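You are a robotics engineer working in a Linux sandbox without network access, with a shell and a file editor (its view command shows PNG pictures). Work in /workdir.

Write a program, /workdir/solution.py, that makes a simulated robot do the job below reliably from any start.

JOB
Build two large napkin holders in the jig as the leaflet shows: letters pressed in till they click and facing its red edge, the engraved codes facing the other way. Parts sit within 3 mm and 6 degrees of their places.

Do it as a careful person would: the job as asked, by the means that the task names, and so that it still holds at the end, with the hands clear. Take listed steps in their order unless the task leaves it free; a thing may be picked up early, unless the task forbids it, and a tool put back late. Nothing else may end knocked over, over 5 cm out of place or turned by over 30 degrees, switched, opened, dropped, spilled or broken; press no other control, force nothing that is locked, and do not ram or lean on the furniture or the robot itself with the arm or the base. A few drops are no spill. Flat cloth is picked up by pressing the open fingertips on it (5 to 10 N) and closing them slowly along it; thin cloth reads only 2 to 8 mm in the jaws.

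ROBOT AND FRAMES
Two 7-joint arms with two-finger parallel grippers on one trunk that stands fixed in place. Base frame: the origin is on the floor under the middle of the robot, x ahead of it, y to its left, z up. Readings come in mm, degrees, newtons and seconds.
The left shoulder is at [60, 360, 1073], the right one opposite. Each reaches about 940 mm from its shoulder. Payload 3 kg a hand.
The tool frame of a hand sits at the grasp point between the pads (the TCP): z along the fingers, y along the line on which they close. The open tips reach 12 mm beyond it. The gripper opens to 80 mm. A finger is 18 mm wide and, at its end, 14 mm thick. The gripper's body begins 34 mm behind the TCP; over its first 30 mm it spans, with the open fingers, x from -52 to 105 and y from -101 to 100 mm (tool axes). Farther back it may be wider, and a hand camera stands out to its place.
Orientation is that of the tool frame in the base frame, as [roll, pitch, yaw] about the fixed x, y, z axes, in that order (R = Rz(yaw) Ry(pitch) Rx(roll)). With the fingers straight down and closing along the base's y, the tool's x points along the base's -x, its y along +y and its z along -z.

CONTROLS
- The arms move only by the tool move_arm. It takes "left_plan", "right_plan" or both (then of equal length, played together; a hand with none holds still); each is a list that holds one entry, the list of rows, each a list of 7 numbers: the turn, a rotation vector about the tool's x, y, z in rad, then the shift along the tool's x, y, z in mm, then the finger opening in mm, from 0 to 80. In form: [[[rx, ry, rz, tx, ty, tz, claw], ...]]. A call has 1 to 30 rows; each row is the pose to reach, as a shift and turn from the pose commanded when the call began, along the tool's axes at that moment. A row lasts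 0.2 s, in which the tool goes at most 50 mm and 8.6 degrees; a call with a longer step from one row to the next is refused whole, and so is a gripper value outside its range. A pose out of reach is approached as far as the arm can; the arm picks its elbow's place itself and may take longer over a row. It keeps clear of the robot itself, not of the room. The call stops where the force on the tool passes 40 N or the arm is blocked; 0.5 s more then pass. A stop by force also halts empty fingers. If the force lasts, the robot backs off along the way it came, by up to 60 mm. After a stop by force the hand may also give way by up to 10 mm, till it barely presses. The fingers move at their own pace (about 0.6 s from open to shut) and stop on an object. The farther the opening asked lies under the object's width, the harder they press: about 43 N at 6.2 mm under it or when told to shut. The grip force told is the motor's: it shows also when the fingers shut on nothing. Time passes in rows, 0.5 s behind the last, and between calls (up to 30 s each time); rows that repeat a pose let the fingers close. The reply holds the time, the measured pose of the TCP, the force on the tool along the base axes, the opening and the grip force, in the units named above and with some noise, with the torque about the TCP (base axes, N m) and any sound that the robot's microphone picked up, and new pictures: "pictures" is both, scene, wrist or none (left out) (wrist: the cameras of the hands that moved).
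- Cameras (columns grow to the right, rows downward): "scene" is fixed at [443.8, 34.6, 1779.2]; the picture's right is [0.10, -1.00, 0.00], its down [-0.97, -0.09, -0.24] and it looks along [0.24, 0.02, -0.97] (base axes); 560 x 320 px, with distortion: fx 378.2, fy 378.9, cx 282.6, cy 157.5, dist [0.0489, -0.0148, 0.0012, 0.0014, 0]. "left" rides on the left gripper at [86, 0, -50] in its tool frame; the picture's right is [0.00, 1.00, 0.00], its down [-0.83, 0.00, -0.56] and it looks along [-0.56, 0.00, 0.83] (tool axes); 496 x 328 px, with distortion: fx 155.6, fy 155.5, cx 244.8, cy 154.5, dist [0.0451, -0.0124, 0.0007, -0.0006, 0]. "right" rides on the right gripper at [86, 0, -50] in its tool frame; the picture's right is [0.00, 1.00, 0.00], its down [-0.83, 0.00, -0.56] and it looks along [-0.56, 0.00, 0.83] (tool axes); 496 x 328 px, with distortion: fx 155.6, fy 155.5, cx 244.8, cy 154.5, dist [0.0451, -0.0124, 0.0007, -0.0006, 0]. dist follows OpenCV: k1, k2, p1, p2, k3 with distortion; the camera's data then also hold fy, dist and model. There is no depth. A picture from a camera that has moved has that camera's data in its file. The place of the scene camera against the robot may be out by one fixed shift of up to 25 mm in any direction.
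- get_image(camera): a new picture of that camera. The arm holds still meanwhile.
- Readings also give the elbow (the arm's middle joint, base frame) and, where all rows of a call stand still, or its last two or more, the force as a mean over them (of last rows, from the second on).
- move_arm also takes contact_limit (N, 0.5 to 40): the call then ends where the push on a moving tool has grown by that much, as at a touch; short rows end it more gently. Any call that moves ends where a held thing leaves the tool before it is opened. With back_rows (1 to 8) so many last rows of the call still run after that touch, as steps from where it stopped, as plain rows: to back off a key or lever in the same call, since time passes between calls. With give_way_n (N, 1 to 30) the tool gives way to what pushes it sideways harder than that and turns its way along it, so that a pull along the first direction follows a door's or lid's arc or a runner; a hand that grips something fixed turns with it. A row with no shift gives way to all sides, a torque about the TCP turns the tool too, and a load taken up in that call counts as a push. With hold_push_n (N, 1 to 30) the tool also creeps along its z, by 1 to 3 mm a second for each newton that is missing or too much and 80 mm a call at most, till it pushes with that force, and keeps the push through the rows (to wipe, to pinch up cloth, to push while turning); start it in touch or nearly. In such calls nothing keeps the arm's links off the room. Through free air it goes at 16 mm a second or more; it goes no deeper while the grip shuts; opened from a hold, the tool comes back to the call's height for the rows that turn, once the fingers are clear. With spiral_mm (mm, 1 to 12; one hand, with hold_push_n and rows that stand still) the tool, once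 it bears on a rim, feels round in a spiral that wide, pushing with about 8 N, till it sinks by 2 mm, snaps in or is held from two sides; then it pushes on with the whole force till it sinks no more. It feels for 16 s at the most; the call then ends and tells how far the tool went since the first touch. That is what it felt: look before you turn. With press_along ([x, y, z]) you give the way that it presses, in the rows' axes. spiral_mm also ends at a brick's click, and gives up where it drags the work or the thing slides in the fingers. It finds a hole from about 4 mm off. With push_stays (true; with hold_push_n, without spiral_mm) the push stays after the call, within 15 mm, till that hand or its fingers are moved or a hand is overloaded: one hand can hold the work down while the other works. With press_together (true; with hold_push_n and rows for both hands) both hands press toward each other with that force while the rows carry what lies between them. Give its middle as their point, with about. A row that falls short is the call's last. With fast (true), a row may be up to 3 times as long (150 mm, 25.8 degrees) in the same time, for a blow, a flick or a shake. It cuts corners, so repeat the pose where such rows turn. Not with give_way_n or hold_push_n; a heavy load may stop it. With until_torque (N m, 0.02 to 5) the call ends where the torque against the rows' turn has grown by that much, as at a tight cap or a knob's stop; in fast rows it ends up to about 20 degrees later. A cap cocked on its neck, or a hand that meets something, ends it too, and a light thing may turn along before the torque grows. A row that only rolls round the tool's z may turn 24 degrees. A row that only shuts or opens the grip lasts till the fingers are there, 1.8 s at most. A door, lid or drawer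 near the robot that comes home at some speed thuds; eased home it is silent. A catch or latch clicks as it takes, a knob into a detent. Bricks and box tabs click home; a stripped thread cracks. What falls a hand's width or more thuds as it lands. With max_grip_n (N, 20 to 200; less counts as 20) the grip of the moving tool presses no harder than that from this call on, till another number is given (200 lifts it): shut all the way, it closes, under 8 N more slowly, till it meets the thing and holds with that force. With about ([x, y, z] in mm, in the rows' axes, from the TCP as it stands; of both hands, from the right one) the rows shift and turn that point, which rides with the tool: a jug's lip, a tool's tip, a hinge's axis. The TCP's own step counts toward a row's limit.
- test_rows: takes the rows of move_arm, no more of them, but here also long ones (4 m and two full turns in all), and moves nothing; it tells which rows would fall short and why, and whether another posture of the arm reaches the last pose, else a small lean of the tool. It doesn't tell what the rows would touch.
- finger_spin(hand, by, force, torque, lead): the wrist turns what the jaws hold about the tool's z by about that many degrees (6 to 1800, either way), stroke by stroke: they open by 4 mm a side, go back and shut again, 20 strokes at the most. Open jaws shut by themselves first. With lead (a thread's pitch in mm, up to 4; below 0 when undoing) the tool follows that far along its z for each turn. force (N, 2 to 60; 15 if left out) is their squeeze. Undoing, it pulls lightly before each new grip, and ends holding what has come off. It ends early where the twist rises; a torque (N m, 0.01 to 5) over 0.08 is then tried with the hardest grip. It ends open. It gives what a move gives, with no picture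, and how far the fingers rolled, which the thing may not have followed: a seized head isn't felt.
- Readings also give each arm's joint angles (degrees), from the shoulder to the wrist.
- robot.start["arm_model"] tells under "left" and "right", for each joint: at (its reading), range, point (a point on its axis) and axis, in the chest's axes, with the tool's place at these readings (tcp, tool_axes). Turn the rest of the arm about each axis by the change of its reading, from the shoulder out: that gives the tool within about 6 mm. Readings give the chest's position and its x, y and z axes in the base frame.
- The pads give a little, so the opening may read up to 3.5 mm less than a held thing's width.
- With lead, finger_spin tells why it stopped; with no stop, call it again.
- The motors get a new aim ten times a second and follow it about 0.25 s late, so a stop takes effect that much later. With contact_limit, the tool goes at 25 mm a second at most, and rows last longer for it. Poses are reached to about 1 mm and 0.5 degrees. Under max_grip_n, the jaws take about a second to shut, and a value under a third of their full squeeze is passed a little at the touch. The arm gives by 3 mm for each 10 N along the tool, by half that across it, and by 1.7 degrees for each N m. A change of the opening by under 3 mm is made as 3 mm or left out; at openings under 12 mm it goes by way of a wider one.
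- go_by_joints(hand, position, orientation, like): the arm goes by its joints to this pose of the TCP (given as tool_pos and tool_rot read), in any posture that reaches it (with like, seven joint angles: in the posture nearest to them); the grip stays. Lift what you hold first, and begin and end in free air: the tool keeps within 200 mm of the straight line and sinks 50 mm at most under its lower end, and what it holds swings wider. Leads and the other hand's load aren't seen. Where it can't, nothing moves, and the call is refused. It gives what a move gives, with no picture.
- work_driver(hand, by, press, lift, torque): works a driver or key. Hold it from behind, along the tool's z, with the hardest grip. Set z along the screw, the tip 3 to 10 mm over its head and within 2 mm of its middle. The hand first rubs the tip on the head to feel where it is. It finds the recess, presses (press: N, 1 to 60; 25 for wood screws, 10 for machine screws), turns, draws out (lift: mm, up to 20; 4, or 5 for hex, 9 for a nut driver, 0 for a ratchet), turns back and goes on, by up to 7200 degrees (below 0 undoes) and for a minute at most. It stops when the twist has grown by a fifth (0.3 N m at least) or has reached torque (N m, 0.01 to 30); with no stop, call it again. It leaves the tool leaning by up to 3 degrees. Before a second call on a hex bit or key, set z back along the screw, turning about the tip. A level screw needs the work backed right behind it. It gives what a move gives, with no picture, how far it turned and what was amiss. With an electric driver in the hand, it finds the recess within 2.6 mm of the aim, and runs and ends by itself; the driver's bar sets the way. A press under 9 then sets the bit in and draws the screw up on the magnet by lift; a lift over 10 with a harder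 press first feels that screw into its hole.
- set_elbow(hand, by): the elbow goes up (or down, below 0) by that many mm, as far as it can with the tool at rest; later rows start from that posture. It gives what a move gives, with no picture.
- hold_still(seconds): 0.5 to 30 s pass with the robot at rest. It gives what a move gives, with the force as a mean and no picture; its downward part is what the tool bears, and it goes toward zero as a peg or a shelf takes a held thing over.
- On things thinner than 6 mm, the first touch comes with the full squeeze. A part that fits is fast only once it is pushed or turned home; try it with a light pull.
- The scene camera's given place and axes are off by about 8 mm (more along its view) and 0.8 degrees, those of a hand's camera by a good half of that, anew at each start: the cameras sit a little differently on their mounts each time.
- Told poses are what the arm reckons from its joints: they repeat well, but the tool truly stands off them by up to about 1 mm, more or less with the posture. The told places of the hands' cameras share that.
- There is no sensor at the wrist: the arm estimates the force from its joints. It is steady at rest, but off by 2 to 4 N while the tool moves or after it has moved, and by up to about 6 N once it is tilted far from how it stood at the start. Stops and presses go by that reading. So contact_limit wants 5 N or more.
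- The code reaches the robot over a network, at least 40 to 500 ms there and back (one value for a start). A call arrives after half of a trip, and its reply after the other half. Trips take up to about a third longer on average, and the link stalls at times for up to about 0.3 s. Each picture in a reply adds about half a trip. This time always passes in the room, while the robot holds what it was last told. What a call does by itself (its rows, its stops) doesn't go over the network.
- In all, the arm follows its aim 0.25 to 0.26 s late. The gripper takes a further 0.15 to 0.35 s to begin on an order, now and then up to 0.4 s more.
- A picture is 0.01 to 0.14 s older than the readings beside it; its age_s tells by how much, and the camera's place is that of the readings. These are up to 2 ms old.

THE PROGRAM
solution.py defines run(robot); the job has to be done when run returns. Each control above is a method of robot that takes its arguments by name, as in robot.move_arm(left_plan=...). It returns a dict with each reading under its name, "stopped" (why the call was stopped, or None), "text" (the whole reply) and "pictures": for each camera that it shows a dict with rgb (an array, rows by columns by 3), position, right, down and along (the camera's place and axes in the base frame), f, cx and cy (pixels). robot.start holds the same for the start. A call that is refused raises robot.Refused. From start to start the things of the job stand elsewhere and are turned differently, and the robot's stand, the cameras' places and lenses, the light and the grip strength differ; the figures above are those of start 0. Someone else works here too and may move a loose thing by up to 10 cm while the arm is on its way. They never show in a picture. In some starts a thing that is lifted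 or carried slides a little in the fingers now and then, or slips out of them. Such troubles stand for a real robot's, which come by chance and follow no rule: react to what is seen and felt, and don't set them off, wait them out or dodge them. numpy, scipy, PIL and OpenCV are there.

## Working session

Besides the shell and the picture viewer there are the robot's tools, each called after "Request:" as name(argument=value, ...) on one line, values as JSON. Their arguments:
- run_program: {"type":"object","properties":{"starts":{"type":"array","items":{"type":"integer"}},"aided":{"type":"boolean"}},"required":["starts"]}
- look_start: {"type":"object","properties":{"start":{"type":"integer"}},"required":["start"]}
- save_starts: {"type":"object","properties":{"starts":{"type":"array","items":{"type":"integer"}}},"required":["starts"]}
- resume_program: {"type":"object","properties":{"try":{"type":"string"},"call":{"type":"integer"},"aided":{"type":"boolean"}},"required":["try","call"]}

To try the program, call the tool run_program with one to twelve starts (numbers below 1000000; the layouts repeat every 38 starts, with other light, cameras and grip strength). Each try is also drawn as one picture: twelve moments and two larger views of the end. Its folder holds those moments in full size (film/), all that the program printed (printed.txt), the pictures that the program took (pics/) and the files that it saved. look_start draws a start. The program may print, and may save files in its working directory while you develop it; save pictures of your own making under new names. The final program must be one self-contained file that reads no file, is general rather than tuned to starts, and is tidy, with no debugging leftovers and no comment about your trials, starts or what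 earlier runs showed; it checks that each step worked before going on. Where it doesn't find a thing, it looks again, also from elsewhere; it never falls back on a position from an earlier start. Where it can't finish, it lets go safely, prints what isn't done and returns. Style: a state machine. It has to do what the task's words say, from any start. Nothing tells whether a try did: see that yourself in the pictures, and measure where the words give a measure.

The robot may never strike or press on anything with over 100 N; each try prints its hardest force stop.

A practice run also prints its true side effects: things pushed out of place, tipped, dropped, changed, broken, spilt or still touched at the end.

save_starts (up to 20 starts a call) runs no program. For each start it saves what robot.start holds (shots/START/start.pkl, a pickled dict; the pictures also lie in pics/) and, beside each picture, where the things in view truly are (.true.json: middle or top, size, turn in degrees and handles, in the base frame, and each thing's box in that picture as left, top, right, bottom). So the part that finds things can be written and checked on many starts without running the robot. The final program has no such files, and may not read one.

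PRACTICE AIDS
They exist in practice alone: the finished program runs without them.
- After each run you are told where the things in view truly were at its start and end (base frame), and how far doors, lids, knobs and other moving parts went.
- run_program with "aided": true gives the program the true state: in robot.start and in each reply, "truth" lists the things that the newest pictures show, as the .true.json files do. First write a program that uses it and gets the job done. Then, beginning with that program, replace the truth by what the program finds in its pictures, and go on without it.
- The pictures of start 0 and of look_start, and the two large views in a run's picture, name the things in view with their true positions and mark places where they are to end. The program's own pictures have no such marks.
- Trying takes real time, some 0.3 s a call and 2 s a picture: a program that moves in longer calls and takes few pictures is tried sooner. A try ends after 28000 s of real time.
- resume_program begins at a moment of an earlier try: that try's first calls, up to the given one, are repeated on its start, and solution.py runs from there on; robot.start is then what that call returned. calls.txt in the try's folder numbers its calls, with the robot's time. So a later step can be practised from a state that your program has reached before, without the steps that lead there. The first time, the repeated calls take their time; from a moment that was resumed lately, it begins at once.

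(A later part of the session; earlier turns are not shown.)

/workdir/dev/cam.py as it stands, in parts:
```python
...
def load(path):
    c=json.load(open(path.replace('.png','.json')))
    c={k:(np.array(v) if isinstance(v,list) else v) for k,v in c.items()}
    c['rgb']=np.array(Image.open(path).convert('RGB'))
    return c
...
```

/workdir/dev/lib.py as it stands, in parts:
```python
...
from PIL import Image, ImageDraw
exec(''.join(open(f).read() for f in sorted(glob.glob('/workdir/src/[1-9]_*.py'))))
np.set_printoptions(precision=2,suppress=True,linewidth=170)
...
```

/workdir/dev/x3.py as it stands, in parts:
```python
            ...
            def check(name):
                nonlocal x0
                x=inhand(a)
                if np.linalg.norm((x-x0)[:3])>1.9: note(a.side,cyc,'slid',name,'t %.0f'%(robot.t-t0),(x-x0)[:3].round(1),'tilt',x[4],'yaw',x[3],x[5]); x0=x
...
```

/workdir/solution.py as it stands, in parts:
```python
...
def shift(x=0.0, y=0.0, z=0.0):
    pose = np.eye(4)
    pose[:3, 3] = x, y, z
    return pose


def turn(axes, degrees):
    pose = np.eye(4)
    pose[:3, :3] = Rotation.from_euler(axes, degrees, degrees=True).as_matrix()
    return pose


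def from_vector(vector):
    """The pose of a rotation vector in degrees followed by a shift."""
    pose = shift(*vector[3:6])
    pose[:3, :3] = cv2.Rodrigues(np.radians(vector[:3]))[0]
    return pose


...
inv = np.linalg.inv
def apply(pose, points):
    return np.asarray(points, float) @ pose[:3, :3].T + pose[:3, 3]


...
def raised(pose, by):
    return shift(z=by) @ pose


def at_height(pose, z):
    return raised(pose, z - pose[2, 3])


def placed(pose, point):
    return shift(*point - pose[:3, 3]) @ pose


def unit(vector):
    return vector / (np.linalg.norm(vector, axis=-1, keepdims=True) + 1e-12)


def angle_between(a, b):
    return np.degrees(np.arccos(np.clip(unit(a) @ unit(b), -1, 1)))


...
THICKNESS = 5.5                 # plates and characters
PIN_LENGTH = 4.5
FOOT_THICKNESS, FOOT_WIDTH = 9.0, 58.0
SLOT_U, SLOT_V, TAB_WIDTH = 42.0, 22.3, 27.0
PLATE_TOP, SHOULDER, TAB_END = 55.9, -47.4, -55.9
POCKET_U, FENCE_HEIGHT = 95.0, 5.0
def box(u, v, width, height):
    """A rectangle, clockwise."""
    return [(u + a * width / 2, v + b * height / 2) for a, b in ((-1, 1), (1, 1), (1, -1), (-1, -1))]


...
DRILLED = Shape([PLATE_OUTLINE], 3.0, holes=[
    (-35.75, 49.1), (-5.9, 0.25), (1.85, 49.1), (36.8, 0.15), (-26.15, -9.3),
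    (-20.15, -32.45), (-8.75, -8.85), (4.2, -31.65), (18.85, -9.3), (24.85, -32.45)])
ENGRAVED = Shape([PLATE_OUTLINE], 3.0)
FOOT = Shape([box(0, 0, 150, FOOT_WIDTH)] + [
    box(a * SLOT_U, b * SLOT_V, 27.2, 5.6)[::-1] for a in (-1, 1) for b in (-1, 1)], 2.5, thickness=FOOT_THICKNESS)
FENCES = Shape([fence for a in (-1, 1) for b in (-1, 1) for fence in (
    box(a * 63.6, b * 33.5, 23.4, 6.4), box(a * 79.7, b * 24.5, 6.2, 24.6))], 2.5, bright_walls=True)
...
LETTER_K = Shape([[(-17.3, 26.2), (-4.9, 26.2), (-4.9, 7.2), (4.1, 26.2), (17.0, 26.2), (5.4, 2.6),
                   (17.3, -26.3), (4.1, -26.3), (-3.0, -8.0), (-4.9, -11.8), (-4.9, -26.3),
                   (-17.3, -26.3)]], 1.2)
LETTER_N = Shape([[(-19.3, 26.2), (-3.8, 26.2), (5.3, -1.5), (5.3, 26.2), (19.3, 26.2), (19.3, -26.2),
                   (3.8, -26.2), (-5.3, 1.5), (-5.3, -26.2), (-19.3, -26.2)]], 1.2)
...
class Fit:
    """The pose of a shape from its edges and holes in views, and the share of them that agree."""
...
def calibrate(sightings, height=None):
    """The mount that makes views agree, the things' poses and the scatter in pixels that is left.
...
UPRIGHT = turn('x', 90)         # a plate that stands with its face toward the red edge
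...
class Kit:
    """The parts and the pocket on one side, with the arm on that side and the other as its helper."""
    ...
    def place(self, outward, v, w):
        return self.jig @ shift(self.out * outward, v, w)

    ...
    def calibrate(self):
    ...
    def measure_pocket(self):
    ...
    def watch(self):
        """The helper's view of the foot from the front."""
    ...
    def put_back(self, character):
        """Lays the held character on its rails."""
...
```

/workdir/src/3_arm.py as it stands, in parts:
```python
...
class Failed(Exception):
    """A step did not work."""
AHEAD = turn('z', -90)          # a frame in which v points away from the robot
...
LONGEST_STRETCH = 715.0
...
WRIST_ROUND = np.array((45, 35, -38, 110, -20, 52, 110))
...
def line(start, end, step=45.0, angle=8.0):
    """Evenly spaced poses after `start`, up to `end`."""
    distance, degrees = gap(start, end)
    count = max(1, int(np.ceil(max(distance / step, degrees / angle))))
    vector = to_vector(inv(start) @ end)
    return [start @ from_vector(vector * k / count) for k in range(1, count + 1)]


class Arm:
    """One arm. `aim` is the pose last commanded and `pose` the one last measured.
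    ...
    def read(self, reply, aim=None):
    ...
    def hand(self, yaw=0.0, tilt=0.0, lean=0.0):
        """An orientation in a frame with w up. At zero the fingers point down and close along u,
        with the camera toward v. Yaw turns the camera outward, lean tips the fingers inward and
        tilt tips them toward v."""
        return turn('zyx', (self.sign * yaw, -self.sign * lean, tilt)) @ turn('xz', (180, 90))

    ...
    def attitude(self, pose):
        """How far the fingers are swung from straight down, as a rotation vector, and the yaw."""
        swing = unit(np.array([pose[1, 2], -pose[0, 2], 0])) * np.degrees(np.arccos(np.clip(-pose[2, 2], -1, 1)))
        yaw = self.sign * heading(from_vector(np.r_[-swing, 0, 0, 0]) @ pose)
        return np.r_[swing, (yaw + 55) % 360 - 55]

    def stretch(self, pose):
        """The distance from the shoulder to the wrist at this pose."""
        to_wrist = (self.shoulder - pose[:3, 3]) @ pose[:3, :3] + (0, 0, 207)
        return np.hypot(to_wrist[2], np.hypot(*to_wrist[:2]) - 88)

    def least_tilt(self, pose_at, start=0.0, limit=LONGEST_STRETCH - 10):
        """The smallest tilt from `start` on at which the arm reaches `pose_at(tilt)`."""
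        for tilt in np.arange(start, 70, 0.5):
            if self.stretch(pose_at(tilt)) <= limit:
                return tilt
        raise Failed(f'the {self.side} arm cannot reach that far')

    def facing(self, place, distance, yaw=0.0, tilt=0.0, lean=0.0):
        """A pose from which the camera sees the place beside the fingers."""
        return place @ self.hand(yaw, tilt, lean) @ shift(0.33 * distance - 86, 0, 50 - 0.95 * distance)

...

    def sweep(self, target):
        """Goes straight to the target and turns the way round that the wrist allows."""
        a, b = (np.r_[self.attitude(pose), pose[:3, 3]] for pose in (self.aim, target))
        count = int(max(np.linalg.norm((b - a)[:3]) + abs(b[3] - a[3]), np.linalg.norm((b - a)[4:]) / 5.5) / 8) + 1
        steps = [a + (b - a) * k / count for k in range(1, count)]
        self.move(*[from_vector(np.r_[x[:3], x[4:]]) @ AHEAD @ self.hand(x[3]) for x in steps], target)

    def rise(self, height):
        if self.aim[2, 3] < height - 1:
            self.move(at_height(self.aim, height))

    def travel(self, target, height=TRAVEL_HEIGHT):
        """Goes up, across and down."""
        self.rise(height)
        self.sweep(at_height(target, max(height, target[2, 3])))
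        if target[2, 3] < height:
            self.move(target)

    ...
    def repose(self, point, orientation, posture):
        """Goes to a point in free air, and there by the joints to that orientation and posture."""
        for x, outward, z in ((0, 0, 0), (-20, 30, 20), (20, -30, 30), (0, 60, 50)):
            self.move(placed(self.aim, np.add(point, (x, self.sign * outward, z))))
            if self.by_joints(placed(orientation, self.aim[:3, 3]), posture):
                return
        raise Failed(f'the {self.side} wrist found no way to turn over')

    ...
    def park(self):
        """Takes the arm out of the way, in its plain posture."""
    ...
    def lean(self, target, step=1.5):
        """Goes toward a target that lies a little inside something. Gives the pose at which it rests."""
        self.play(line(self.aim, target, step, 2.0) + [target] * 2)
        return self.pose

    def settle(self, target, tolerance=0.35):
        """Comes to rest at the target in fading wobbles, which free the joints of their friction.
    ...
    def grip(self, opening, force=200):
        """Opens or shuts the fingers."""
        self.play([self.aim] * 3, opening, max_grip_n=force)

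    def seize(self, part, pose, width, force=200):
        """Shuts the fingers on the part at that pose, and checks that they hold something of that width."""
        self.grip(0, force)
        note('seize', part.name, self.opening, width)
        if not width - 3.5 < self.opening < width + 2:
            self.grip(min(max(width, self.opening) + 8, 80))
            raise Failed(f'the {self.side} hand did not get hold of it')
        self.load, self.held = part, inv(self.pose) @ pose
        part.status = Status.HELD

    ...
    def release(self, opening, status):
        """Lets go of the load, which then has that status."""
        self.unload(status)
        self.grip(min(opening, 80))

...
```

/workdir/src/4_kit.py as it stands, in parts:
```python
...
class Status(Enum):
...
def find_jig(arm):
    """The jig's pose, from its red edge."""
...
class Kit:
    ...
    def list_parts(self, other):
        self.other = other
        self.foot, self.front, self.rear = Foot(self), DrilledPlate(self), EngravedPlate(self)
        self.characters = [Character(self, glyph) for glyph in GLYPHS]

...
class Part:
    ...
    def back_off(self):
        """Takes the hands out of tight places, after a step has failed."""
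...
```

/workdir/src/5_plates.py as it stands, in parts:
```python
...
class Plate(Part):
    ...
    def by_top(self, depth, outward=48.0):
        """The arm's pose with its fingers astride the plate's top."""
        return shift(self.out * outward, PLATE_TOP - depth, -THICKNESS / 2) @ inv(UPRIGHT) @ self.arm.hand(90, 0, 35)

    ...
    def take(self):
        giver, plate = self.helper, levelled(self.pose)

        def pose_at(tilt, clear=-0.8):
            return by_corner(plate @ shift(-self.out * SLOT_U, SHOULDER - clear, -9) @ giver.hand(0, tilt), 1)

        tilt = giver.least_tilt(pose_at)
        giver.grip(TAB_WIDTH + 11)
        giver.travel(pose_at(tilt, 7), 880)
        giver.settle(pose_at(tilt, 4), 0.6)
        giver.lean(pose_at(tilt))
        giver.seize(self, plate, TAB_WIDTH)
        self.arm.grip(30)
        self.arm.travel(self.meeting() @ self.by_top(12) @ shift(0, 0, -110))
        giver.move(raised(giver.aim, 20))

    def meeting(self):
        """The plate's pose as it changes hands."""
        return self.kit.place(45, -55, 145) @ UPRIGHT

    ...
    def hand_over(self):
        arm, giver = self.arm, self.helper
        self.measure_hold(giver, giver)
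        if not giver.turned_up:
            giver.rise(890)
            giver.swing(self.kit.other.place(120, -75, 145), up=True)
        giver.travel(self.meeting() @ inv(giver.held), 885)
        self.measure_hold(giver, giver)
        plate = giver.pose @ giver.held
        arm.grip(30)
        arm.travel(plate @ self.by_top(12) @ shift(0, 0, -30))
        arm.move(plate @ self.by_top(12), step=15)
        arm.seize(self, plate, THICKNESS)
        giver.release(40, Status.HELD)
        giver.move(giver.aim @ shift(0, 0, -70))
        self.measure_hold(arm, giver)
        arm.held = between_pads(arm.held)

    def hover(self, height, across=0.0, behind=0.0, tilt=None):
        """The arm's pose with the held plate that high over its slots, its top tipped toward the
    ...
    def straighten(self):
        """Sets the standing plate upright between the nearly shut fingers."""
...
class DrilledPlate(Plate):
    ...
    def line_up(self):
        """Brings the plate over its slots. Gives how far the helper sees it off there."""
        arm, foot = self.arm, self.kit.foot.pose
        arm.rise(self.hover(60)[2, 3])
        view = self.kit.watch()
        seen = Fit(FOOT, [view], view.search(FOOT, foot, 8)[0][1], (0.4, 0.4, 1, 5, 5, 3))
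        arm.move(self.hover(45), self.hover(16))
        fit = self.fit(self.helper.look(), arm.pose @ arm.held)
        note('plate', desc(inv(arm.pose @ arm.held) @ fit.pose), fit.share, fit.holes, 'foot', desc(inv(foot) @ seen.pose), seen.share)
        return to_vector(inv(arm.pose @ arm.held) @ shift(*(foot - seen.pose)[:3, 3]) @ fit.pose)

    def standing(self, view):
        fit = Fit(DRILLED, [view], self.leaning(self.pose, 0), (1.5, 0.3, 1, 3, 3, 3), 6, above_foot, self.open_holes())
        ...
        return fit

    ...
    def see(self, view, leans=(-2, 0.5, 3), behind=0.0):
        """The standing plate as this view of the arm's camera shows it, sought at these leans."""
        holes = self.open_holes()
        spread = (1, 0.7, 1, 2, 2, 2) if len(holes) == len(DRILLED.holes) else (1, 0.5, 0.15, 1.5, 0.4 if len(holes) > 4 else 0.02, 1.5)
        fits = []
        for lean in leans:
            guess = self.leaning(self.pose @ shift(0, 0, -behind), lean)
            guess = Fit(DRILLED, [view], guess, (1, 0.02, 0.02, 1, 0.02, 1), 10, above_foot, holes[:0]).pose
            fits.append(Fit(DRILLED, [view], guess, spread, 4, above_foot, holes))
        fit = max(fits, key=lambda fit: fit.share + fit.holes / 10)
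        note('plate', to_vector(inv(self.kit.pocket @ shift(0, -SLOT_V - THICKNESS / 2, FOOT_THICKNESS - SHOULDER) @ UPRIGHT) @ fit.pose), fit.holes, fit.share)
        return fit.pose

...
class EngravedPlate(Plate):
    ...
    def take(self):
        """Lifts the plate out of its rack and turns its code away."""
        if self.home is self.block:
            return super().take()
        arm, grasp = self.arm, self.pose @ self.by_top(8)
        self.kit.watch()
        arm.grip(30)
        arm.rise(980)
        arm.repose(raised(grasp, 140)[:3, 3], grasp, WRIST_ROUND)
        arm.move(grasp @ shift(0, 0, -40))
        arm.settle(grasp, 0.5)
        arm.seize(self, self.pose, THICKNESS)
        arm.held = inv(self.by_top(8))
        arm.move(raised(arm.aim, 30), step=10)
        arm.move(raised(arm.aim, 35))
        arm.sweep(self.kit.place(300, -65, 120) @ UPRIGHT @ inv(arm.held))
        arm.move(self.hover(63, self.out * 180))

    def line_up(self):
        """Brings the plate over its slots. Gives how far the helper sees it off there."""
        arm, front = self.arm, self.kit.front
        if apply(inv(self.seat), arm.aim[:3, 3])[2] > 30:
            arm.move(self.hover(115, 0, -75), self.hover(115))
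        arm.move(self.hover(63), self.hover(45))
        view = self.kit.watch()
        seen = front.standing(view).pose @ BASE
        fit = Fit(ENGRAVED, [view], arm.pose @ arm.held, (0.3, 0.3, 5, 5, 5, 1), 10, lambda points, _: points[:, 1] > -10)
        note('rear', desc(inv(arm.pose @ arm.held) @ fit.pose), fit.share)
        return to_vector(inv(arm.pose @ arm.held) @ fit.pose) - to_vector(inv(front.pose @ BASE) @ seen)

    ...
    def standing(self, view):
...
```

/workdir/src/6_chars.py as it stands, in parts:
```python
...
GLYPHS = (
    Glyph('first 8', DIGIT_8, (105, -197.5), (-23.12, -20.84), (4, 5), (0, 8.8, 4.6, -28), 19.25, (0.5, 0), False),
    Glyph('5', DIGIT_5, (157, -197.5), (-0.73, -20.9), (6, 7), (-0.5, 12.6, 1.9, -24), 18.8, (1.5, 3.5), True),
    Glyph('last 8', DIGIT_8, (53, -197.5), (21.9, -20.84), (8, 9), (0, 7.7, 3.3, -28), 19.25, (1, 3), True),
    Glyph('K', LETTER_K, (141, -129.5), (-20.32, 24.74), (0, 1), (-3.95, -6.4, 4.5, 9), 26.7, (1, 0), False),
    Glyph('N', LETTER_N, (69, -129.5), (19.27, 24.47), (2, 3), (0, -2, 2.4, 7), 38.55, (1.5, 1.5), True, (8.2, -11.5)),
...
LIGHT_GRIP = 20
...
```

```bash
cd /workdir; python3 - <<'E'
p='src/5_plates.py'; s=open(p).read()
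s=s.replace('''        tilt = giver.least_tilt(pose_at)
        giver.grip(TAB_WIDTH + 11)''','''        tilt = giver.least_tilt(pose_at)
        self.arm.grip(30)
        self.arm.travel(self.meeting() @ self.by_top(12) @ shift(0, 0, -110))
        giver.grip(TAB_WIDTH + 11)''')
s=s.replace('''        self.arm.grip(30)
        self.arm.travel(self.meeting() @ self.by_top(12) @ shift(0, 0, -110))
        giver.move(raised(giver.aim, 20))''','''        giver.move(raised(giver.aim, 20))''')
s=s.replace('''            giver.rise(890)
            giver.swing(self.kit.other.place(120, -75, 145), up=True)''','''            giver.rise(890)
            giver.swing(self.kit.other.place(120, -75, 165), up=True)''')
s=s.replace('''        arm.grip(30)
        arm.travel(plate @ self.by_top(12) @ shift(0, 0, -30))
        arm.move(plate @ self.by_top(12), step=15)''','''        arm.move(plate @ self.by_top(12) @ shift(0, 0, -30))
        arm.move(plate @ self.by_top(12), step=15)''')
s=s.replace('''        arm.seize(self, plate, THICKNESS)
        giver.release''','''        arm.seize(self, plate, THICKNESS, 30)
        giver.release''')
s=s.replace("giver.seize(self, plate, TAB_WIDTH)","giver.seize(self, plate, TAB_WIDTH, TAB_WIDTH + 11)")
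s=s.replace("arm.seize(self, self.pose, THICKNESS)","arm.seize(self, self.pose, THICKNESS, 30)")
s=s.replace(", THICKNESS, 30)",", THICKNESS)").replace(", TAB_WIDTH, TAB_WIDTH + 11)",", TAB_WIDTH)")
s=s.replace("        arm.rise(self.hover(60)[2, 3])\n","        arm.move(self.hover(70))\n")
s=s.replace("arm.move(self.hover(45), self.hover(16))","arm.move(self.hover(16))")
s=s.replace('''        spread = (1, 0.7, 1, 2, 2, 2) if len(holes) == len(DRILLED.holes) else (1, 0.5, 0.15, 1.5, 0.4 if len(holes) > 4 else 0.02, 1.5)
''','''        height = 0.4 if len(holes) > 4 and not behind else 0.02
        spread = (1, 0.7, 1, 2, 2, 2) if len(holes) == len(DRILLED.holes) else (1, 0.5, 0.15, 1.5, height, 1.5)
''')
s=s.replace('''        self.kit.watch()
        arm.grip(30)
        arm.rise(980)
        arm.repose(raised(grasp, 140)[:3, 3], grasp, WRIST_ROUND)
        arm.move(grasp @ shift(0, 0, -40))
''','''        arm.grip(30)
        arm.rise(980)
        arm.repose(raised(grasp, 140)[:3, 3], grasp, WRIST_ROUND)
        self.kit.watch()
        arm.move(grasp @ shift(0, 0, -40))
''')
s=s.replace('''        arm.sweep(self.kit.place(300, -65, 120) @ UPRIGHT @ inv(arm.held))
        arm.move(self.hover(63, self.out * 180))
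''','''        arm.move(*[self.kit.place(305, v, 120) @ turn('z', arm.sign * angle) @ UPRIGHT @ inv(arm.held)
                   for v, angle in ((-95, 135), (-80, 90), (-60, 45), (-30, 0))], self.hover(63, self.out * 170))
''')
s=s.replace("arm.move(self.hover(115, 0, -75), self.hover(115))","arm.move(self.hover(130, 0, -75), self.hover(130))")
open(p,'w').write(s)
p='src/3_arm.py'; s=open(p).read()
s=s.replace('''        self.grip(0, force)
        note('seize', part.name, self.opening, width)
        if not width - 3.5 < self.opening < width + 2:
            self.grip(min(max(width, self.opening) + 8, 80))
''','''        before = self.claw
        self.grip(0, force)
        note('seize', part.name, self.opening, width)
        if not width - 3.5 < self.opening < width + 2:
            self.grip(min(max(before, width + 8), 80))
''')
s=s.replace('''    def sweep(self, target):
        """Goes straight to the target and turns the way round that the wrist allows."""
        a, b = (np.r_[self.attitude(pose), pose[:3, 3]] for pose in (self.aim, target))
        count = int(max(np.linalg.norm((b - a)[:3]) + abs(b[3] - a[3]), np.linalg.norm((b - a)[4:]) / 5.5) / 8) + 1
        steps = [a + (b - a) * k / count for k in range(1, count)]
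        self.move(*[from_vector(np.r_[x[:3], x[4:]]) @ AHEAD @ self.hand(x[3]) for x in steps], target)
''','''    def sweep(self, target):
        """Poses that lead straight to the target and turn the way round that the wrist allows."""
        a, b = (np.r_[self.attitude(pose), pose[:3, 3]] for pose in (self.aim, target))
        count = int(max(np.linalg.norm((b - a)[:3]) + abs(b[3] - a[3]), np.linalg.norm((b - a)[4:]) / 5.5) / 8) + 1
        steps = [a + (b - a) * k / count for k in range(1, count)]
        return [from_vector(np.r_[x[:3], x[4:]]) @ AHEAD @ self.hand(x[3]) for x in steps] + [target]
''')
s=s.replace("        self.sweep(at_height(target, max(height, target[2, 3])))\n","        self.move(*self.sweep(at_height(target, max(height, target[2, 3]))))\n")
open(p,'w').write(s)
E
cat > src/7_rescue.py <<'E'


# ---------------------------------------------------------------- room for the hands

TABLE = -8.0                    # in the jig's frame
FURNITURE = (                   # on either side: outward, v, width, depth, top
    (95, 0, 190, 104, 0),               # the jig
    (105, -152, 155, 130, -2),          # the tray
    (315, -200.5, 105, 40, 5.5),        # the foot's stand
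    (315, -110.5, 130, 45, 18),         # the rack
    (315, 22.5, 95, 85, 46),            # the block
    (100, 240, 200, 200, 250),          # the leaflet
    (650, 0, 380, 600, 100))            # other people's things


def lattice(x, y, z, step):
    """Points on the faces of a box."""
    points = np.array(list(product(*(np.linspace(a, b, int((b - a) / step) + 2) for a, b in (x, y, z)))))
    return points[((points == points[0]) | (points == points[-1])).any(1)]


def fingers(narrow, wide):
    """Points on the fingers, wherever they stand between two openings."""
    one = np.vstack([lattice((-9, 9), (narrow / 2, wide / 2 + 14), (-12, 12), 2.5),
                     lattice((-11, 11), (narrow / 2 + 7, wide / 2 + 23), (-22, -14), 4),
                     lattice((-12, 12), (narrow / 2 + 10, wide / 2 + 31), (-34, -24), 4)])
    return np.vstack([one, one * (1, -1, 1)])


HAND = np.vstack([lattice(*sides, 9) for sides in (
    ((-22, 22), (-101, 101), (-50, -34)), ((-31, 31), (-101, 101), (-107, -55)), ((-52, -29), (-17, 17), (-81, -44)),
    ((80, 100), (-12, 12), (-83, -49)), ((30, 111), (-12, 12), (-78, -62)), ((-38, 38), (-38, 38), (-260, -110)))])
WRIST = lattice((-48, 48), (-48, 48), (-48, 48), 9)


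def corners(shape):
    """Points on a part's outline, on both faces and at the length of pins behind it."""
    return np.vstack([shape.points - (0, 0, w) for w in (0, shape.thickness, shape.thickness + PIN_LENGTH)])


class Relief:
    """The heights of the furniture and of the parts that lie or stand still, on a grid of 1 mm."""
    CORNER, SIZE = np.array((0, -900)), (1300, 1800)

    def __init__(self, kits, parts):
        self.heights = np.full(self.SIZE, kits[0].jig[2, 3] + TABLE, np.float32)
        for kit in kits:
            for outward, v, width, depth, top in FURNITURE:
                self.add(kit.place(outward, v, top), box(0, 0, width, depth))
            for fence in FENCES.outlines:
                self.add(raised(kit.pocket, FENCE_HEIGHT), fence)
            for character in kit.characters:
                u, v, _ = np.subtract(*character.glyph.pins)
                self.add(character.rails @ shift(0, 0, -THICKNESS) @ turn('z', np.degrees(np.arctan2(v, u))), box(0, 0, np.hypot(u, v) + 2, 13.5))
        for part in parts:
            self.add(part.pose, part.shape.outlines[0], part.shape.thickness)
        self.widened = cv2.dilate(self.heights, np.ones((11, 11)))

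    def add(self, pose, outline, thickness=0.0):
        faces = [apply(pose, [(u, v, w) for u, v in outline]) for w in (0, -thickness)]
        cells = [np.round(face[:, :2] - self.CORNER).astype(np.int32)[:, ::-1] for face in faces]
        normal, top = pose[:3, 2], np.vstack(faces)[:, 2].max()
        steep = abs(normal[2]) < 0.4
        mask = np.zeros(self.SIZE, np.uint8)
        for polygon in [cv2.convexHull(np.vstack(cells))] if steep else cells:
            cv2.fillPoly(mask, [polygon], 1)
        x, y = np.nonzero(mask)
        if not steep:
            origin = faces[int(normal[2] < 0)][0]
            top = np.minimum(top, origin[2] - (np.c_[x, y] + self.CORNER - origin[:2]) @ normal[:2] / normal[2])
        self.heights[x, y] = np.maximum(self.heights[x, y], top)

    def over(self, points, wide=False):
        """How high the points are over the relief, or over all that is near them."""
        cells = np.clip(np.round(points[..., :2] - self.CORNER).astype(int), 0, np.subtract(self.SIZE, 1))
        return points[..., 2] - (self.widened if wide else self.heights)[cells[..., 0], cells[..., 1]]

    def room(self, arm, pose, more=HAND[:0]):
        """How far the hand's body, the wrist and more points of the tool's frame are over the relief."""
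        to_shoulder = (arm.shoulder - pose[:3, 3]) @ pose[:3, :3]
        wrist = WRIST + (*88 * unit(to_shoulder[:2]), -207)
        return self.over(apply(pose, np.vstack([HAND, wrist, more])), True).min()

    def go(self, arm, target):
        """Takes the arm up, across and down to the target, no higher than its hand and its load need."""
        more = fingers(arm.opening, arm.opening)
        if arm.load:
            more = np.vstack([more, apply(arm.held, corners(arm.load.shape))])
        path = [arm.aim] + arm.sweep(target)
        path = [pose for a, b in zip(path, path[1:]) for pose in line(a, b, 8, 4)]
        arm.travel(target, max(pose[2, 3] + 14 - self.room(arm, pose, more) for pose in path))

    def viewpoints(self, arm, point, distance, count):
        """Poses from which the arm's camera sees the point: from above, and then from different sides."""
        options = []
        for angles in product((0, 90, 180), range(-25, 56, 10), (-15, 0, 15, 30)):
            pose = arm.facing(shift(*point) @ AHEAD, distance, *angles)
            ray = apply(pose, arm.camera[:3, 3]) - point
            if (arm.stretch(pose) < LONGEST_STRETCH - 15 and self.room(arm, pose, fingers(80, 80)) > 15
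                    and self.over(point + (0, 0, 3) + np.linspace(0.1, 1, 60)[:, None] * ray).min() > 0):
                options.append((pose, ray, angles[0]))
        chosen = []

        def cost(option):
            pose, ray, yaw = option
            crowding = sum(max(35 - angle_between(ray, other), 0) for _, other, _ in chosen)
            turning = abs(yaw - (chosen[-1][2] if chosen else 0))
            return angle_between(ray, np.array([0, 0, 1.0])) + 2 * crowding + 0.3 * np.linalg.norm(arm.attitude(pose)[:3]) + 0.08 * turning

        while options and len(chosen) < count:
            chosen.append(min(options, key=cost))
        return [pose for pose, _, _ in chosen]


# ---------------------------------------------------------------- grasps for parts that have gone astray

@dataclass
class Grasp:
    """The tool's pose, the part's pose in its frame, and the direction on the part along which it closes."""
    cost: float
    arm: Arm
    tool: np.ndarray
    held: np.ndarray
    width: float
    angle: float


def sites(shape):
    """Where a part can be gripped by its walls: u, v, the direction from u, the width and a cost."""
    if shape is FOOT:
        return [(u, 0, 90, FOOT_WIDTH, abs(u) / 10) for u in (0, -20, 20, -45, 45)]
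    if shape in (DRILLED, ENGRAVED):
        return [(u, TAB_END + 3, 0, TAB_WIDTH, 0) for u in (-SLOT_U, SLOT_U)]
    found = []
    for angle in range(0, 180, 15):
        turned = apply(turn('z', -angle), shape.points)
        across = turned[np.abs(turned[:, 1]) < 9, 0]
        u, v, _ = apply(turn('z', angle), ((across.max() + across.min()) / 2, 0, 0))
        cost = 0 if angle == 90 or (angle == 0 and shape is LETTER_N) else 4 if angle == 0 and shape is not LETTER_K else 12
        found.append((u, v, angle, np.ptp(across), cost))
    return found


def strain(arm, tool):
    """A cost of the pose for the arm, infinite where it is beyond it."""
    *swing, yaw = arm.attitude(tool)
    swing = np.linalg.norm(swing)
    if arm.stretch(tool) > LONGEST_STRETCH - 5 or swing > 55 or not -30 < yaw < 215:
        return np.inf
    return (swing / 20) ** 2 + max(-yaw, yaw - 170, 0) / 15


def grasps(arm, shape, pose, relief):
    """The ways in which the arm can grip a part at that pose from above, as deep as there is room."""
    up, found = np.array([0, 0, 1.0]), []
    wall = np.array(list(product((0,), (-2.5, 0, 2.5), np.linspace(-0.4, 0.4, 5) * shape.thickness)))
    for u, v, angle, width, cost in sites(shape):
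        site = shift(u, v, -shape.thickness / 2) @ turn('z', angle)
        centre, axis = (pose @ site)[:3, 3], (pose @ site)[:3, 0]
        slope = np.clip(np.degrees(np.arcsin(axis[2])), -10, 10)
        gripped = placed(from_vector(np.r_[-slope * unit(np.cross(axis, up)), 0, 0, 0]) @ pose @ site, centre)
        pads, body = fingers(width + 2, width + 11), apply(gripped @ inv(site), corners(shape)[:2 * len(shape.points)])
        for y, tilt in product((gripped[:3, 0], -gripped[:3, 0]), range(-48, 49, 8)):
            frame, down = shift(*centre), unit(y * y[2] - up)
            frame[:3, :3] = np.c_[np.cross(y, down), y, down]
            frame = frame @ turn('y', tilt) @ shift(0, 0, -6)
            for aside in (0, -3.5, 3.5, -7, 7) if np.isfinite(strain(arm, frame)) else ():
                tool = frame @ shift(aside)
                tool = raised(tool, max(0.3 - relief.over(apply(tool, pads)).min(), 0))
                patch, own = apply(inv(tool) @ gripped, wall), np.abs(apply(inv(tool), body) - (0, 0, -11))
                covered = ((np.abs(patch[:, 0]) < 9) & (patch[:, 2] < 12)).mean()
                in_the_way = (own[:, 0] < 10) & (own[:, 2] < 24) & (own[:, 1] > width / 2 + 3) & (own[:, 1] < width / 2 + 21)
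                if covered > 0.5 and not in_the_way.any():
                    room = relief.room(arm, tool)
                    if room > 4:
                        total = cost + abs(slope) / 4 + strain(arm, tool) + 12 * (1 - covered) + abs(aside) / 3.5 + max(15 - room, 0) / 3
                        found.append(Grasp(total, arm, tool, inv(tool) @ gripped @ inv(site), width, angle))
    return sorted(found, key=lambda grasp: grasp.cost)


def placing(grasp, target, relief):
    """The cost of laying a part down at the target with that grasp."""
    tool = target @ inv(grasp.held)
    cost = strain(grasp.arm, tool)
    if np.isfinite(cost) and (relief.room(grasp.arm, tool) < 4 or relief.over(apply(tool, fingers(grasp.width + 2, grasp.width + 11))).min() < -2):
        return np.inf
    return cost


def identify(shape, views, point, reach):
    """The best fit of the shape, face up or face down, that is found within reach of the point."""
    fits = []
    for side, flip in ((shape, np.eye(4)), (shape.back, shape.flip)):
        for _, guess in views[0].search(side, shift(*point) @ AHEAD, reach, range(0, 360, 10), 1.3 if shape.half[0] < 30 else 0.5)[:2]:
            for angle in (0, 180):
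                fit = Fit(side, views[:1], guess @ turn('z', angle), (5, 5, 10, 10, 10, 5))
                fit = Fit(side, views, fit.pose, (15, 15, 10, 10, 10, 8))
                fit.pose = fit.pose @ flip
                fits.append(fit)
    return max(fits, key=lambda fit: fit.share)


class Rescue:
    """Finds a part that has gone astray and takes it back to its home."""

    def __init__(self, part, kits, parts):
        self.part, self.kits = part, kits
        self.others = [p for p in parts if p is not part and p.status in (Status.WAITING, Status.FITTED)]
        self.relief = Relief(kits, self.others)

    def nearest_arm(self, point):
        return min((kit.arm for kit in self.kits), key=lambda arm: np.linalg.norm(point - arm.shoulder))

    def examine(self, point):
        """Looks closely at a point. True if the part is there."""
        part, arm, views = self.part, self.nearest_arm(point), []
        for pose in self.relief.viewpoints(arm, point, 105 if isinstance(part, Character) else 190, 3):
            self.relief.go(arm, pose)
            views.append(arm.look())
        if not views:
            return False
        fit = identify(part.shape, views, point, 20)
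        note('examine', part.name, desc(inv(part.home) @ fit.pose), fit.share)
        if fit.share > 0.6:
            part.pose = fit.pose
        return fit.share > 0.6

    def search(self):
        if not self.examine(self.part.pose[:3, 3]):
            raise Failed('it was not found')

    def restock(self):
        part, relief = self.part, self.relief
        options = [grasp for arm in (part.arm, part.helper) for grasp in grasps(arm, part.shape, part.pose, relief)]
        costs = [grasp.cost + placing(grasp, part.home, relief) + 2 * (grasp.arm is part.helper) for grasp in options]
        if not np.isfinite(costs).any():
            raise Failed('there is no room to grip it')
        grasp = options[np.argmin(costs)]
        note('grasp', grasp.arm.side, grasp.angle, grasp.cost, min(costs), grasp.arm.attitude(grasp.tool), len(options))
        self.pick_up(grasp)
        self.lay_down(grasp, part.home)
        part.pose, part.status = part.home, Status.WAITING

    def pick_up(self, grasp):
        arm, above = grasp.arm, grasp.tool @ shift(0, 0, -5)
        next(kit.helper for kit in self.kits if kit.arm is arm).park()
        arm.grip(grasp.width + 11)
        self.relief.go(arm, raised(above, 15))
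        arm.move(above, step=8)
        arm.settle(above, 0.5)
        arm.lean(grasp.tool)
        arm.seize(self.part, grasp.tool @ grasp.held, grasp.width, LIGHT_GRIP if isinstance(self.part, Character) else 200)
        arm.move(raised(arm.aim, 8), step=4)

    def lay_down(self, grasp, target):
        arm = grasp.arm
        tool = target @ inv(arm.held)
        self.relief.go(arm, raised(tool, 9))
        arm.settle(raised(tool, 9), 0.5)
        height = (arm.lean(raised(tool, 0.5), 1) - tool)[2, 3]
        note('laid', height, arm.force)
        arm.release(grasp.width + 11, Status.ASTRAY)
        arm.move(arm.aim @ shift(0, 0, -15), step=8)
        arm.move(raised(arm.aim, 30))
E
cat > src/8_job.py <<'E'


# ---------------------------------------------------------------- the job

class State(Enum):
    SURVEY = auto()             # find the jig, the cameras' mounts and the pockets
    CHOOSE = auto()             # decide which part is next
    SEARCH = auto()             # look for a part that has gone astray
    RESTOCK = auto()            # take it back to its home
    FIND = auto()               # look at the part at its home
    TAKE = auto()
    INSTALL = auto()
    RECOVER = auto()            # get clear after a step has failed
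    INSPECT = auto()            # see that the plates stand upright
    FINISH = auto()
    DONE = auto()


MOST_FAILURES = 6               # for one part


class Job:
    def __init__(self, robot):
        self.robot = robot
        self.arms = [Arm(robot, 'left'), Arm(robot, 'right')]
        self.kits, self.parts, self.faults = [], [], []
        self.part = self.rescue = None
        self.failures = 0

    def run(self, state=State.SURVEY):
        while state is not State.DONE:
            checkpoint(self, state)  # note
            try:
                state = getattr(self, state.name.lower())()
            except (Failed, self.robot.Refused) as trouble:
                note('FAILED', state.name, self.part.name if self.part else '', trouble)
                print(f'{state.name.lower()} ({self.part.name if self.part else "the job"}): {trouble}')
                state = self.after_failure(state)
        self.report()

    def after_failure(self, state):
        if state is State.FINISH:
            return State.DONE
        if self.part:
            self.part.failures += 1
            return State.RECOVER if self.part.failures < MOST_FAILURES + 4 else State.FINISH
        self.failures += 1
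        return state if self.failures < 3 else State.FINISH

    def survey(self):
        for arm in self.arms:
            arm.park()
            arm.grip(80)
        jig = find_jig(self.arms[0])
        self.kits = left, right = [Kit(*arms, jig) for arms in (self.arms, self.arms[::-1])]
        for kit in self.kits:
            kit.helper.park()
            kit.calibrate()
            kit.measure_pocket()
        left.list_parts(right)
        right.list_parts(left)
        self.parts = [left.foot, right.foot, left.front, right.front, *left.characters, *right.characters, left.rear, right.rear]
        return State.CHOOSE

    def choose(self):
        for part in self.parts:
            if part.needs and part.needs.status is Status.LEFT:
                part.status = Status.LEFT
        for status, state in ((Status.ASTRAY, State.SEARCH), (Status.WAITING, State.FIND)):
            self.part = next((part for part in self.parts if part.status is status), None)
            if self.part:
                return state
        return State.INSPECT

    def search(self):
        self.rescue = Rescue(self.part, self.kits, self.parts)
        for arm in self.arms:
            arm.park()
        self.rescue.search()
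        return State.RESTOCK if self.part.status is Status.ASTRAY else State.CHOOSE

    def restock(self):
        self.rescue.restock()
        for arm in self.arms:
            arm.park()
        return State.CHOOSE

    def find(self):
        self.part.find()
        return State.TAKE

    def take(self):
        self.part.take()
        return State.INSTALL

    def install(self):
        self.part.install()
        return State.CHOOSE

    def recover(self):
        part = self.part
        part.back_off()
        if part.status is Status.HELD:
            if isinstance(part, Character):
                part.put_back()
            elif part.failures < MOST_FAILURES:
                return State.INSTALL
        if part.failures >= MOST_FAILURES and part.status is not Status.FITTED:
            part.status = Status.LEFT
        return State.CHOOSE

    def inspect(self):
        for kit in self.kits:
            plates = [plate for plate in (kit.front, kit.rear) if plate.status is Status.FITTED]
            for attempt in range(3 if plates else 0):
                kit.arm.park()
                view = kit.watch()
                leaning = [plate for plate in plates if abs(plate.lean(plate.standing(view).pose)) > (2.6 if attempt else 2)]
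                kit.helper.park()
                if not leaning:
                    break
                for plate in leaning:
                    if attempt < 2:
                        plate.straighten()
                    else:
                        self.faults.append(f'the {plate.name} leans')
        return State.FINISH

    def finish(self):
        for arm in self.arms:
            arm.park()
        return State.DONE

    def report(self):
        faults = [f'the {part.name} is not fitted' for part in self.parts if part.status is not Status.FITTED] + self.faults
        if not self.parts:
            faults.append('nothing was built')
        print('Not done: ' + '; '.join(faults) if faults else 'Both napkin holders are built.')


def run(robot):
    Job(robot).run()
E
cat > dev/dbg.py <<'E'


# ---- debug
import pickle, base64, io, time
np.set_printoptions(precision=2,suppress=True,linewidth=200)
def desc(p): return np.r_[p[:3,3],Rotation.from_matrix(p[:3,:3]).as_euler('xyz',degrees=True)]
def extra(text):
    return ' | '.join(l for l in text.split('\n') if l.strip() and not any(l.startswith(k) for k in ('stops so far','time_s','left_','right_','chest','left joints','right joints')))
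LOG=[]; CHECK={}; CALLS=[0]; OUT=[]; HOOK={}
def note(*a): OUT.append(f'[{CALLS[0]},{len(LOG)-1}] '+' '.join('%.2f'%x if isinstance(x,float) else str(x) for x in a))
class Counting:
    def __init__(s,r): s.r=r; s.start=r.start; s.Refused=r.Refused; s.t=r.start['time_s']; s.dt=0
    def __getattr__(s,n):
        def call(**k):
            reply=getattr(s.r,n)(**k); CALLS[0]+=1; s.last=reply
            if 'time_s' in reply and n!='get_image': s.dt=reply['time_s']-s.t; s.t=reply['time_s']; s.gf={h:reply[h+'_gripper_force'] for h in ('left','right')}
            t=extra(reply.get('text',''))
            if n not in('get_image','test_rows') and t and 'changed by as much' not in t and t!='heard: snap': note('  !',n,t[:200])
            return reply
        return call
_look=Arm.look
def look(self):
    v=_look(self); reply=self.robot.last
    LOG.append(dict(side=self.side,cam=dict(reply['pictures'][self.side]),pose=self.pose,w=self.opening,mount=self.mount,told=v.told,truth=reply.get('truth'),call=CALLS[0],q=self.joints))
    v.idx=len(LOG)-1; v.truth=reply.get('truth') or []
    return v
Arm.look=look
def truths(a,names=('digit','letter')):
    if not globals().get('TRUTHS'): return []
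    return [(t['name'][-5:],t['centre'],t['yaw'],t['tilt']) for t in a.look().truth if any(n in t['name'] for n in names) and t['centre'][2]>765]
_move=Arm.move
def move(self,*t,**k):
    try: return _move(self,*t,**k)
    except Failed:
        note('MOVE FAILED target',desc(t[-1]),'at',desc(self.pose),'q',self.joints); raise
Arm.move=move
def freeze(job):
    """The job's state as plain data, with references to its objects, shapes and enums by name."""
    objs=[job,*job.arms,*job.kits,*job.parts]; G={id(v):k for k,v in globals().items() if isinstance(v,Shape)}
    def enc(v):
        for i,o in enumerate(objs):
            if v is o: return ('@obj',i)
        if id(v) in G: return ('@glob',G[id(v)])
        if isinstance(v,Enum): return ('@enum',v.name)
        if isinstance(v,Glyph): return ('@glyph',GLYPHS.index(v))
        if isinstance(v,(list,tuple)): return [enc(x) for x in v]
        return v
    return [(type(o).__name__,{k:enc(v) for k,v in vars(o).items() if k not in('robot','rescue','pictures')}) for o in objs]
def thaw(data,robot):
    objs=[object.__new__(globals()[n]) for n,_ in data]
    def dec(v):
        if isinstance(v,list): return [dec(x) for x in v]
        if isinstance(v,tuple): return {'@obj':lambda i:objs[i],'@glob':lambda k:globals()[k],'@enum':lambda k:Status[k],'@glyph':lambda i:GLYPHS[i]}[v[0]](v[1])
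        return v
    for o,(n,d) in zip(objs,data):
        vars(o).update({k:dec(v) for k,v in d.items()})
        if n in('Job','Arm'): o.robot=robot
    return objs[0]
class Stop(Exception): pass
def checkpoint(job,state):
    name=state.name+(':'+job.part.name.replace(' ','_') if job.part and state.name not in('CHOOSE','INSPECT','FINISH') else '')
    if state.name!='CHOOSE':
        while name in CHECK: name+='+'
        CHECK[name]=(CALLS[0],state.name,freeze(job))
        note('==',name,'%.0f'%job.robot.t)
        if name==globals().get('TO'): raise Stop
        if 'check' in HOOK: HOOK['check'](job,state)
def main(robot):
    if 'STATE' in globals():
        CALLS[0],state,data=pickle.loads(base64.b64decode(STATE)); job=thaw(data,robot)
        if state=='RESTOCK': job.rescue=Rescue(job.part,job.kits,job.parts)
        job.run(State[state])
    else: Job(robot).run()
def run(robot):
    try: main(Counting(robot))
    except Stop: print('stopped')
    finally:
        pickle.dump(LOG,open('log.pkl','wb')); pickle.dump(CHECK,open('check.pkl','wb')); open('notes.txt','w').write('\n'.join(OUT)+'\n')
E
cat > dev/mk.sh <<'E'
#!/bin/bash
# mk.sh [files] : solution.py from src + debug + files
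cd /workdir; cat src/[1-9]_*.py dev/dbg.py "$@" > solution.py; python3 -m py_compile solution.py && echo ok
E
sed -i "s#^exec(''.join(open(f).read() for f in sorted(glob.glob('/workdir/src/\[1-9\]_\*.py'))))#exec(''.join(open(f).read() for f in sorted(glob.glob('/workdir/src/[1-9]_*.py'))+['/workdir/dev/dbg.py']))#" dev/lib.py
cat >> dev/lib.py <<'E'
def loadjob(run,name):
    d=glob.glob(f'/workdir/runs/{run}*')[0]; return thaw(pickle.load(open(d+'/check.pkl','rb'))[name][2],None)
E
head -3 dev/lib.py | cut -c1-150
cat > dev/t3.py <<'E'
exec(open('/workdir/dev/lib.py').read())
class FakeRobot: start=pickle.load(open('/workdir/shots/36/start.pkl','rb'))
arms=[Arm(FakeRobot,'left'),Arm(FakeRobot,'right')]
for F,cy in ((505,105),(655,55)):
    jig=shift(F+200.5,cy,748)@AHEAD
    kits=left,right=[Kit(*a,jig) for a in (arms,arms[::-1])]; left.list_parts(right); right.list_parts(left)
    parts=[left.foot,right.foot,left.front,right.front,*left.characters,*right.characters,left.rear,right.rear]
    for k in kits:
        p=k.characters[4]; t=time.time(); r=Rescue(p,kits,parts); t1=time.time()-t
        V=r.relief.viewpoints(k.arm,p.pose[:3,3],105,3); t2=time.time()-t
        G=grasps(k.arm,p.shape,p.pose,r.relief); t3=time.time()-t
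        print('%.1f %.1f %.1f'%(t1,t2,t3),[k.arm.attitude(v).round() for v in V],len(G)); g=G[0]; print(g.cost,g.angle,g.width,k.arm.attitude(g.tool),desc(g.held),placing(g,p.home,r.relief))
h=r.relief.heights[500:1050,350:1500]; Image.fromarray(np.clip(np.sqrt(h-740)*25,0,255).astype(np.uint8)[::-1,::-1]).save('/workdir/v/a.png'); print(len(HAND),len(WRIST),len(fingers(20,30)))
E
python3 dev/t3.py
```

```text
import glob,pickle,json,sys
from PIL import Image, ImageDraw
exec(''.join(open(f).read() for f in sorted(glob.glob('/workdir/src/[1-9]_*.py'))+['/workdir/dev/dbg.py']))
0.4 0.5 0.9 [array([ -0., -15.,   0.,   0.]), array([-15.,  -5.,   0.,  89.]), array([ 15., -24.,   0.,  93.])] 773
0.0 0 38.6 [ 0. -0.  0.  0.] [  0.     0.     3.25 180.     0.    90.  ] 0.0
0.4 0.5 0.8 [array([ -0., -15.,   0.,   0.]), array([15., -5.,  0., 89.]), array([-15., -24.,   0.,  93.])] 686
0.0 90 52.4 [ 0. -0.  0. 90.] [  0.     0.     3.25 180.     0.    -0.  ] 0.0
0.4 0.5 0.8 [array([ -0., -15.,   0.,   0.]), array([-15.,  -5.,   0.,  89.]), array([ 15., -24.,   0.,  93.])] 652
0.0 0 38.6 [ 0. -0.  0.  0.] [  0.     0.     3.25 180.     0.    90.  ] 0.0
0.5 0.5 0.8 [array([ -0., -15.,   0.,   0.]), array([15., -5.,  0., 89.]), array([-15., -24.,   0.,  93.])] 496
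0.0 90 52.4 [ 0. -0.  0. 90.] [  0.     0.     3.25 180.     0.    -0.  ] 0.0
2082 728 1560
```

```bash
cd /workdir; cat > dev/sum1.py <<'E'
import sys,glob,re
ALL=len(sys.argv)>2
for d in sorted(glob.glob(f'/workdir/runs/{sys.argv[1]}*')):
    print('##',d[-12:],end=' '); line=''; odd=False; last=''
    def flush():
        if odd or (ALL and '|' in line): print('\n  '+line[:600],end='')
    for l in open(d+'/notes.txt'):
        m=re.match(r'\[(\d+),(-?\d+)\] (.*)',l)
        if not m: continue
        t=m[3]
        if t.startswith('=='):
            n=t.split()[1]; last=t.split()[-1]
            if not n.startswith(('TAKE','INSTALL','RESTOCK')): flush(); line=n.replace('FIND:','')+':'; odd=False
        elif t.startswith('before'): a=t.split(); odd|='|' in line; line+=' |%s(%.1f,%.1f)'%(m[2],float(a[1]),float(a[2]))
        elif t.startswith('hang'): a=t.split(); line+=' %.0fN %.1f/%.1f'%(float(a[3]),float(a[5]),float(a[7]))
        elif t.startswith('push'): line+=' P'+t.split(' w ')[0].split()[-1]+('c' if 'click' in t else '-'); odd|='click' not in t
        elif t.startswith('insert'): line+=' i'; odd|=line.endswith('i i i i')
        elif t.startswith('down'): line+=' d'; odd|=line.endswith('d d d')
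        elif t.startswith('MOVE FAILED'): pass
        elif t.startswith('FAILED'): line+=' <%s %s>'%(m[2],t[7:110]); odd=True
        elif t.strip().startswith('!'): line+=' '+t.strip()[:70]; odd=True
        elif t.startswith(('refused','off')): line+=' '+t[:50]; odd=True
        elif t.startswith('examine'): line+=' X'+t.split()[-1]
        elif t.startswith('laid'): line+=' L'+t.split()[1]
    flush(); print('\n  end',last,'s')
E
dev/mk.sh
```

```text
ok
```

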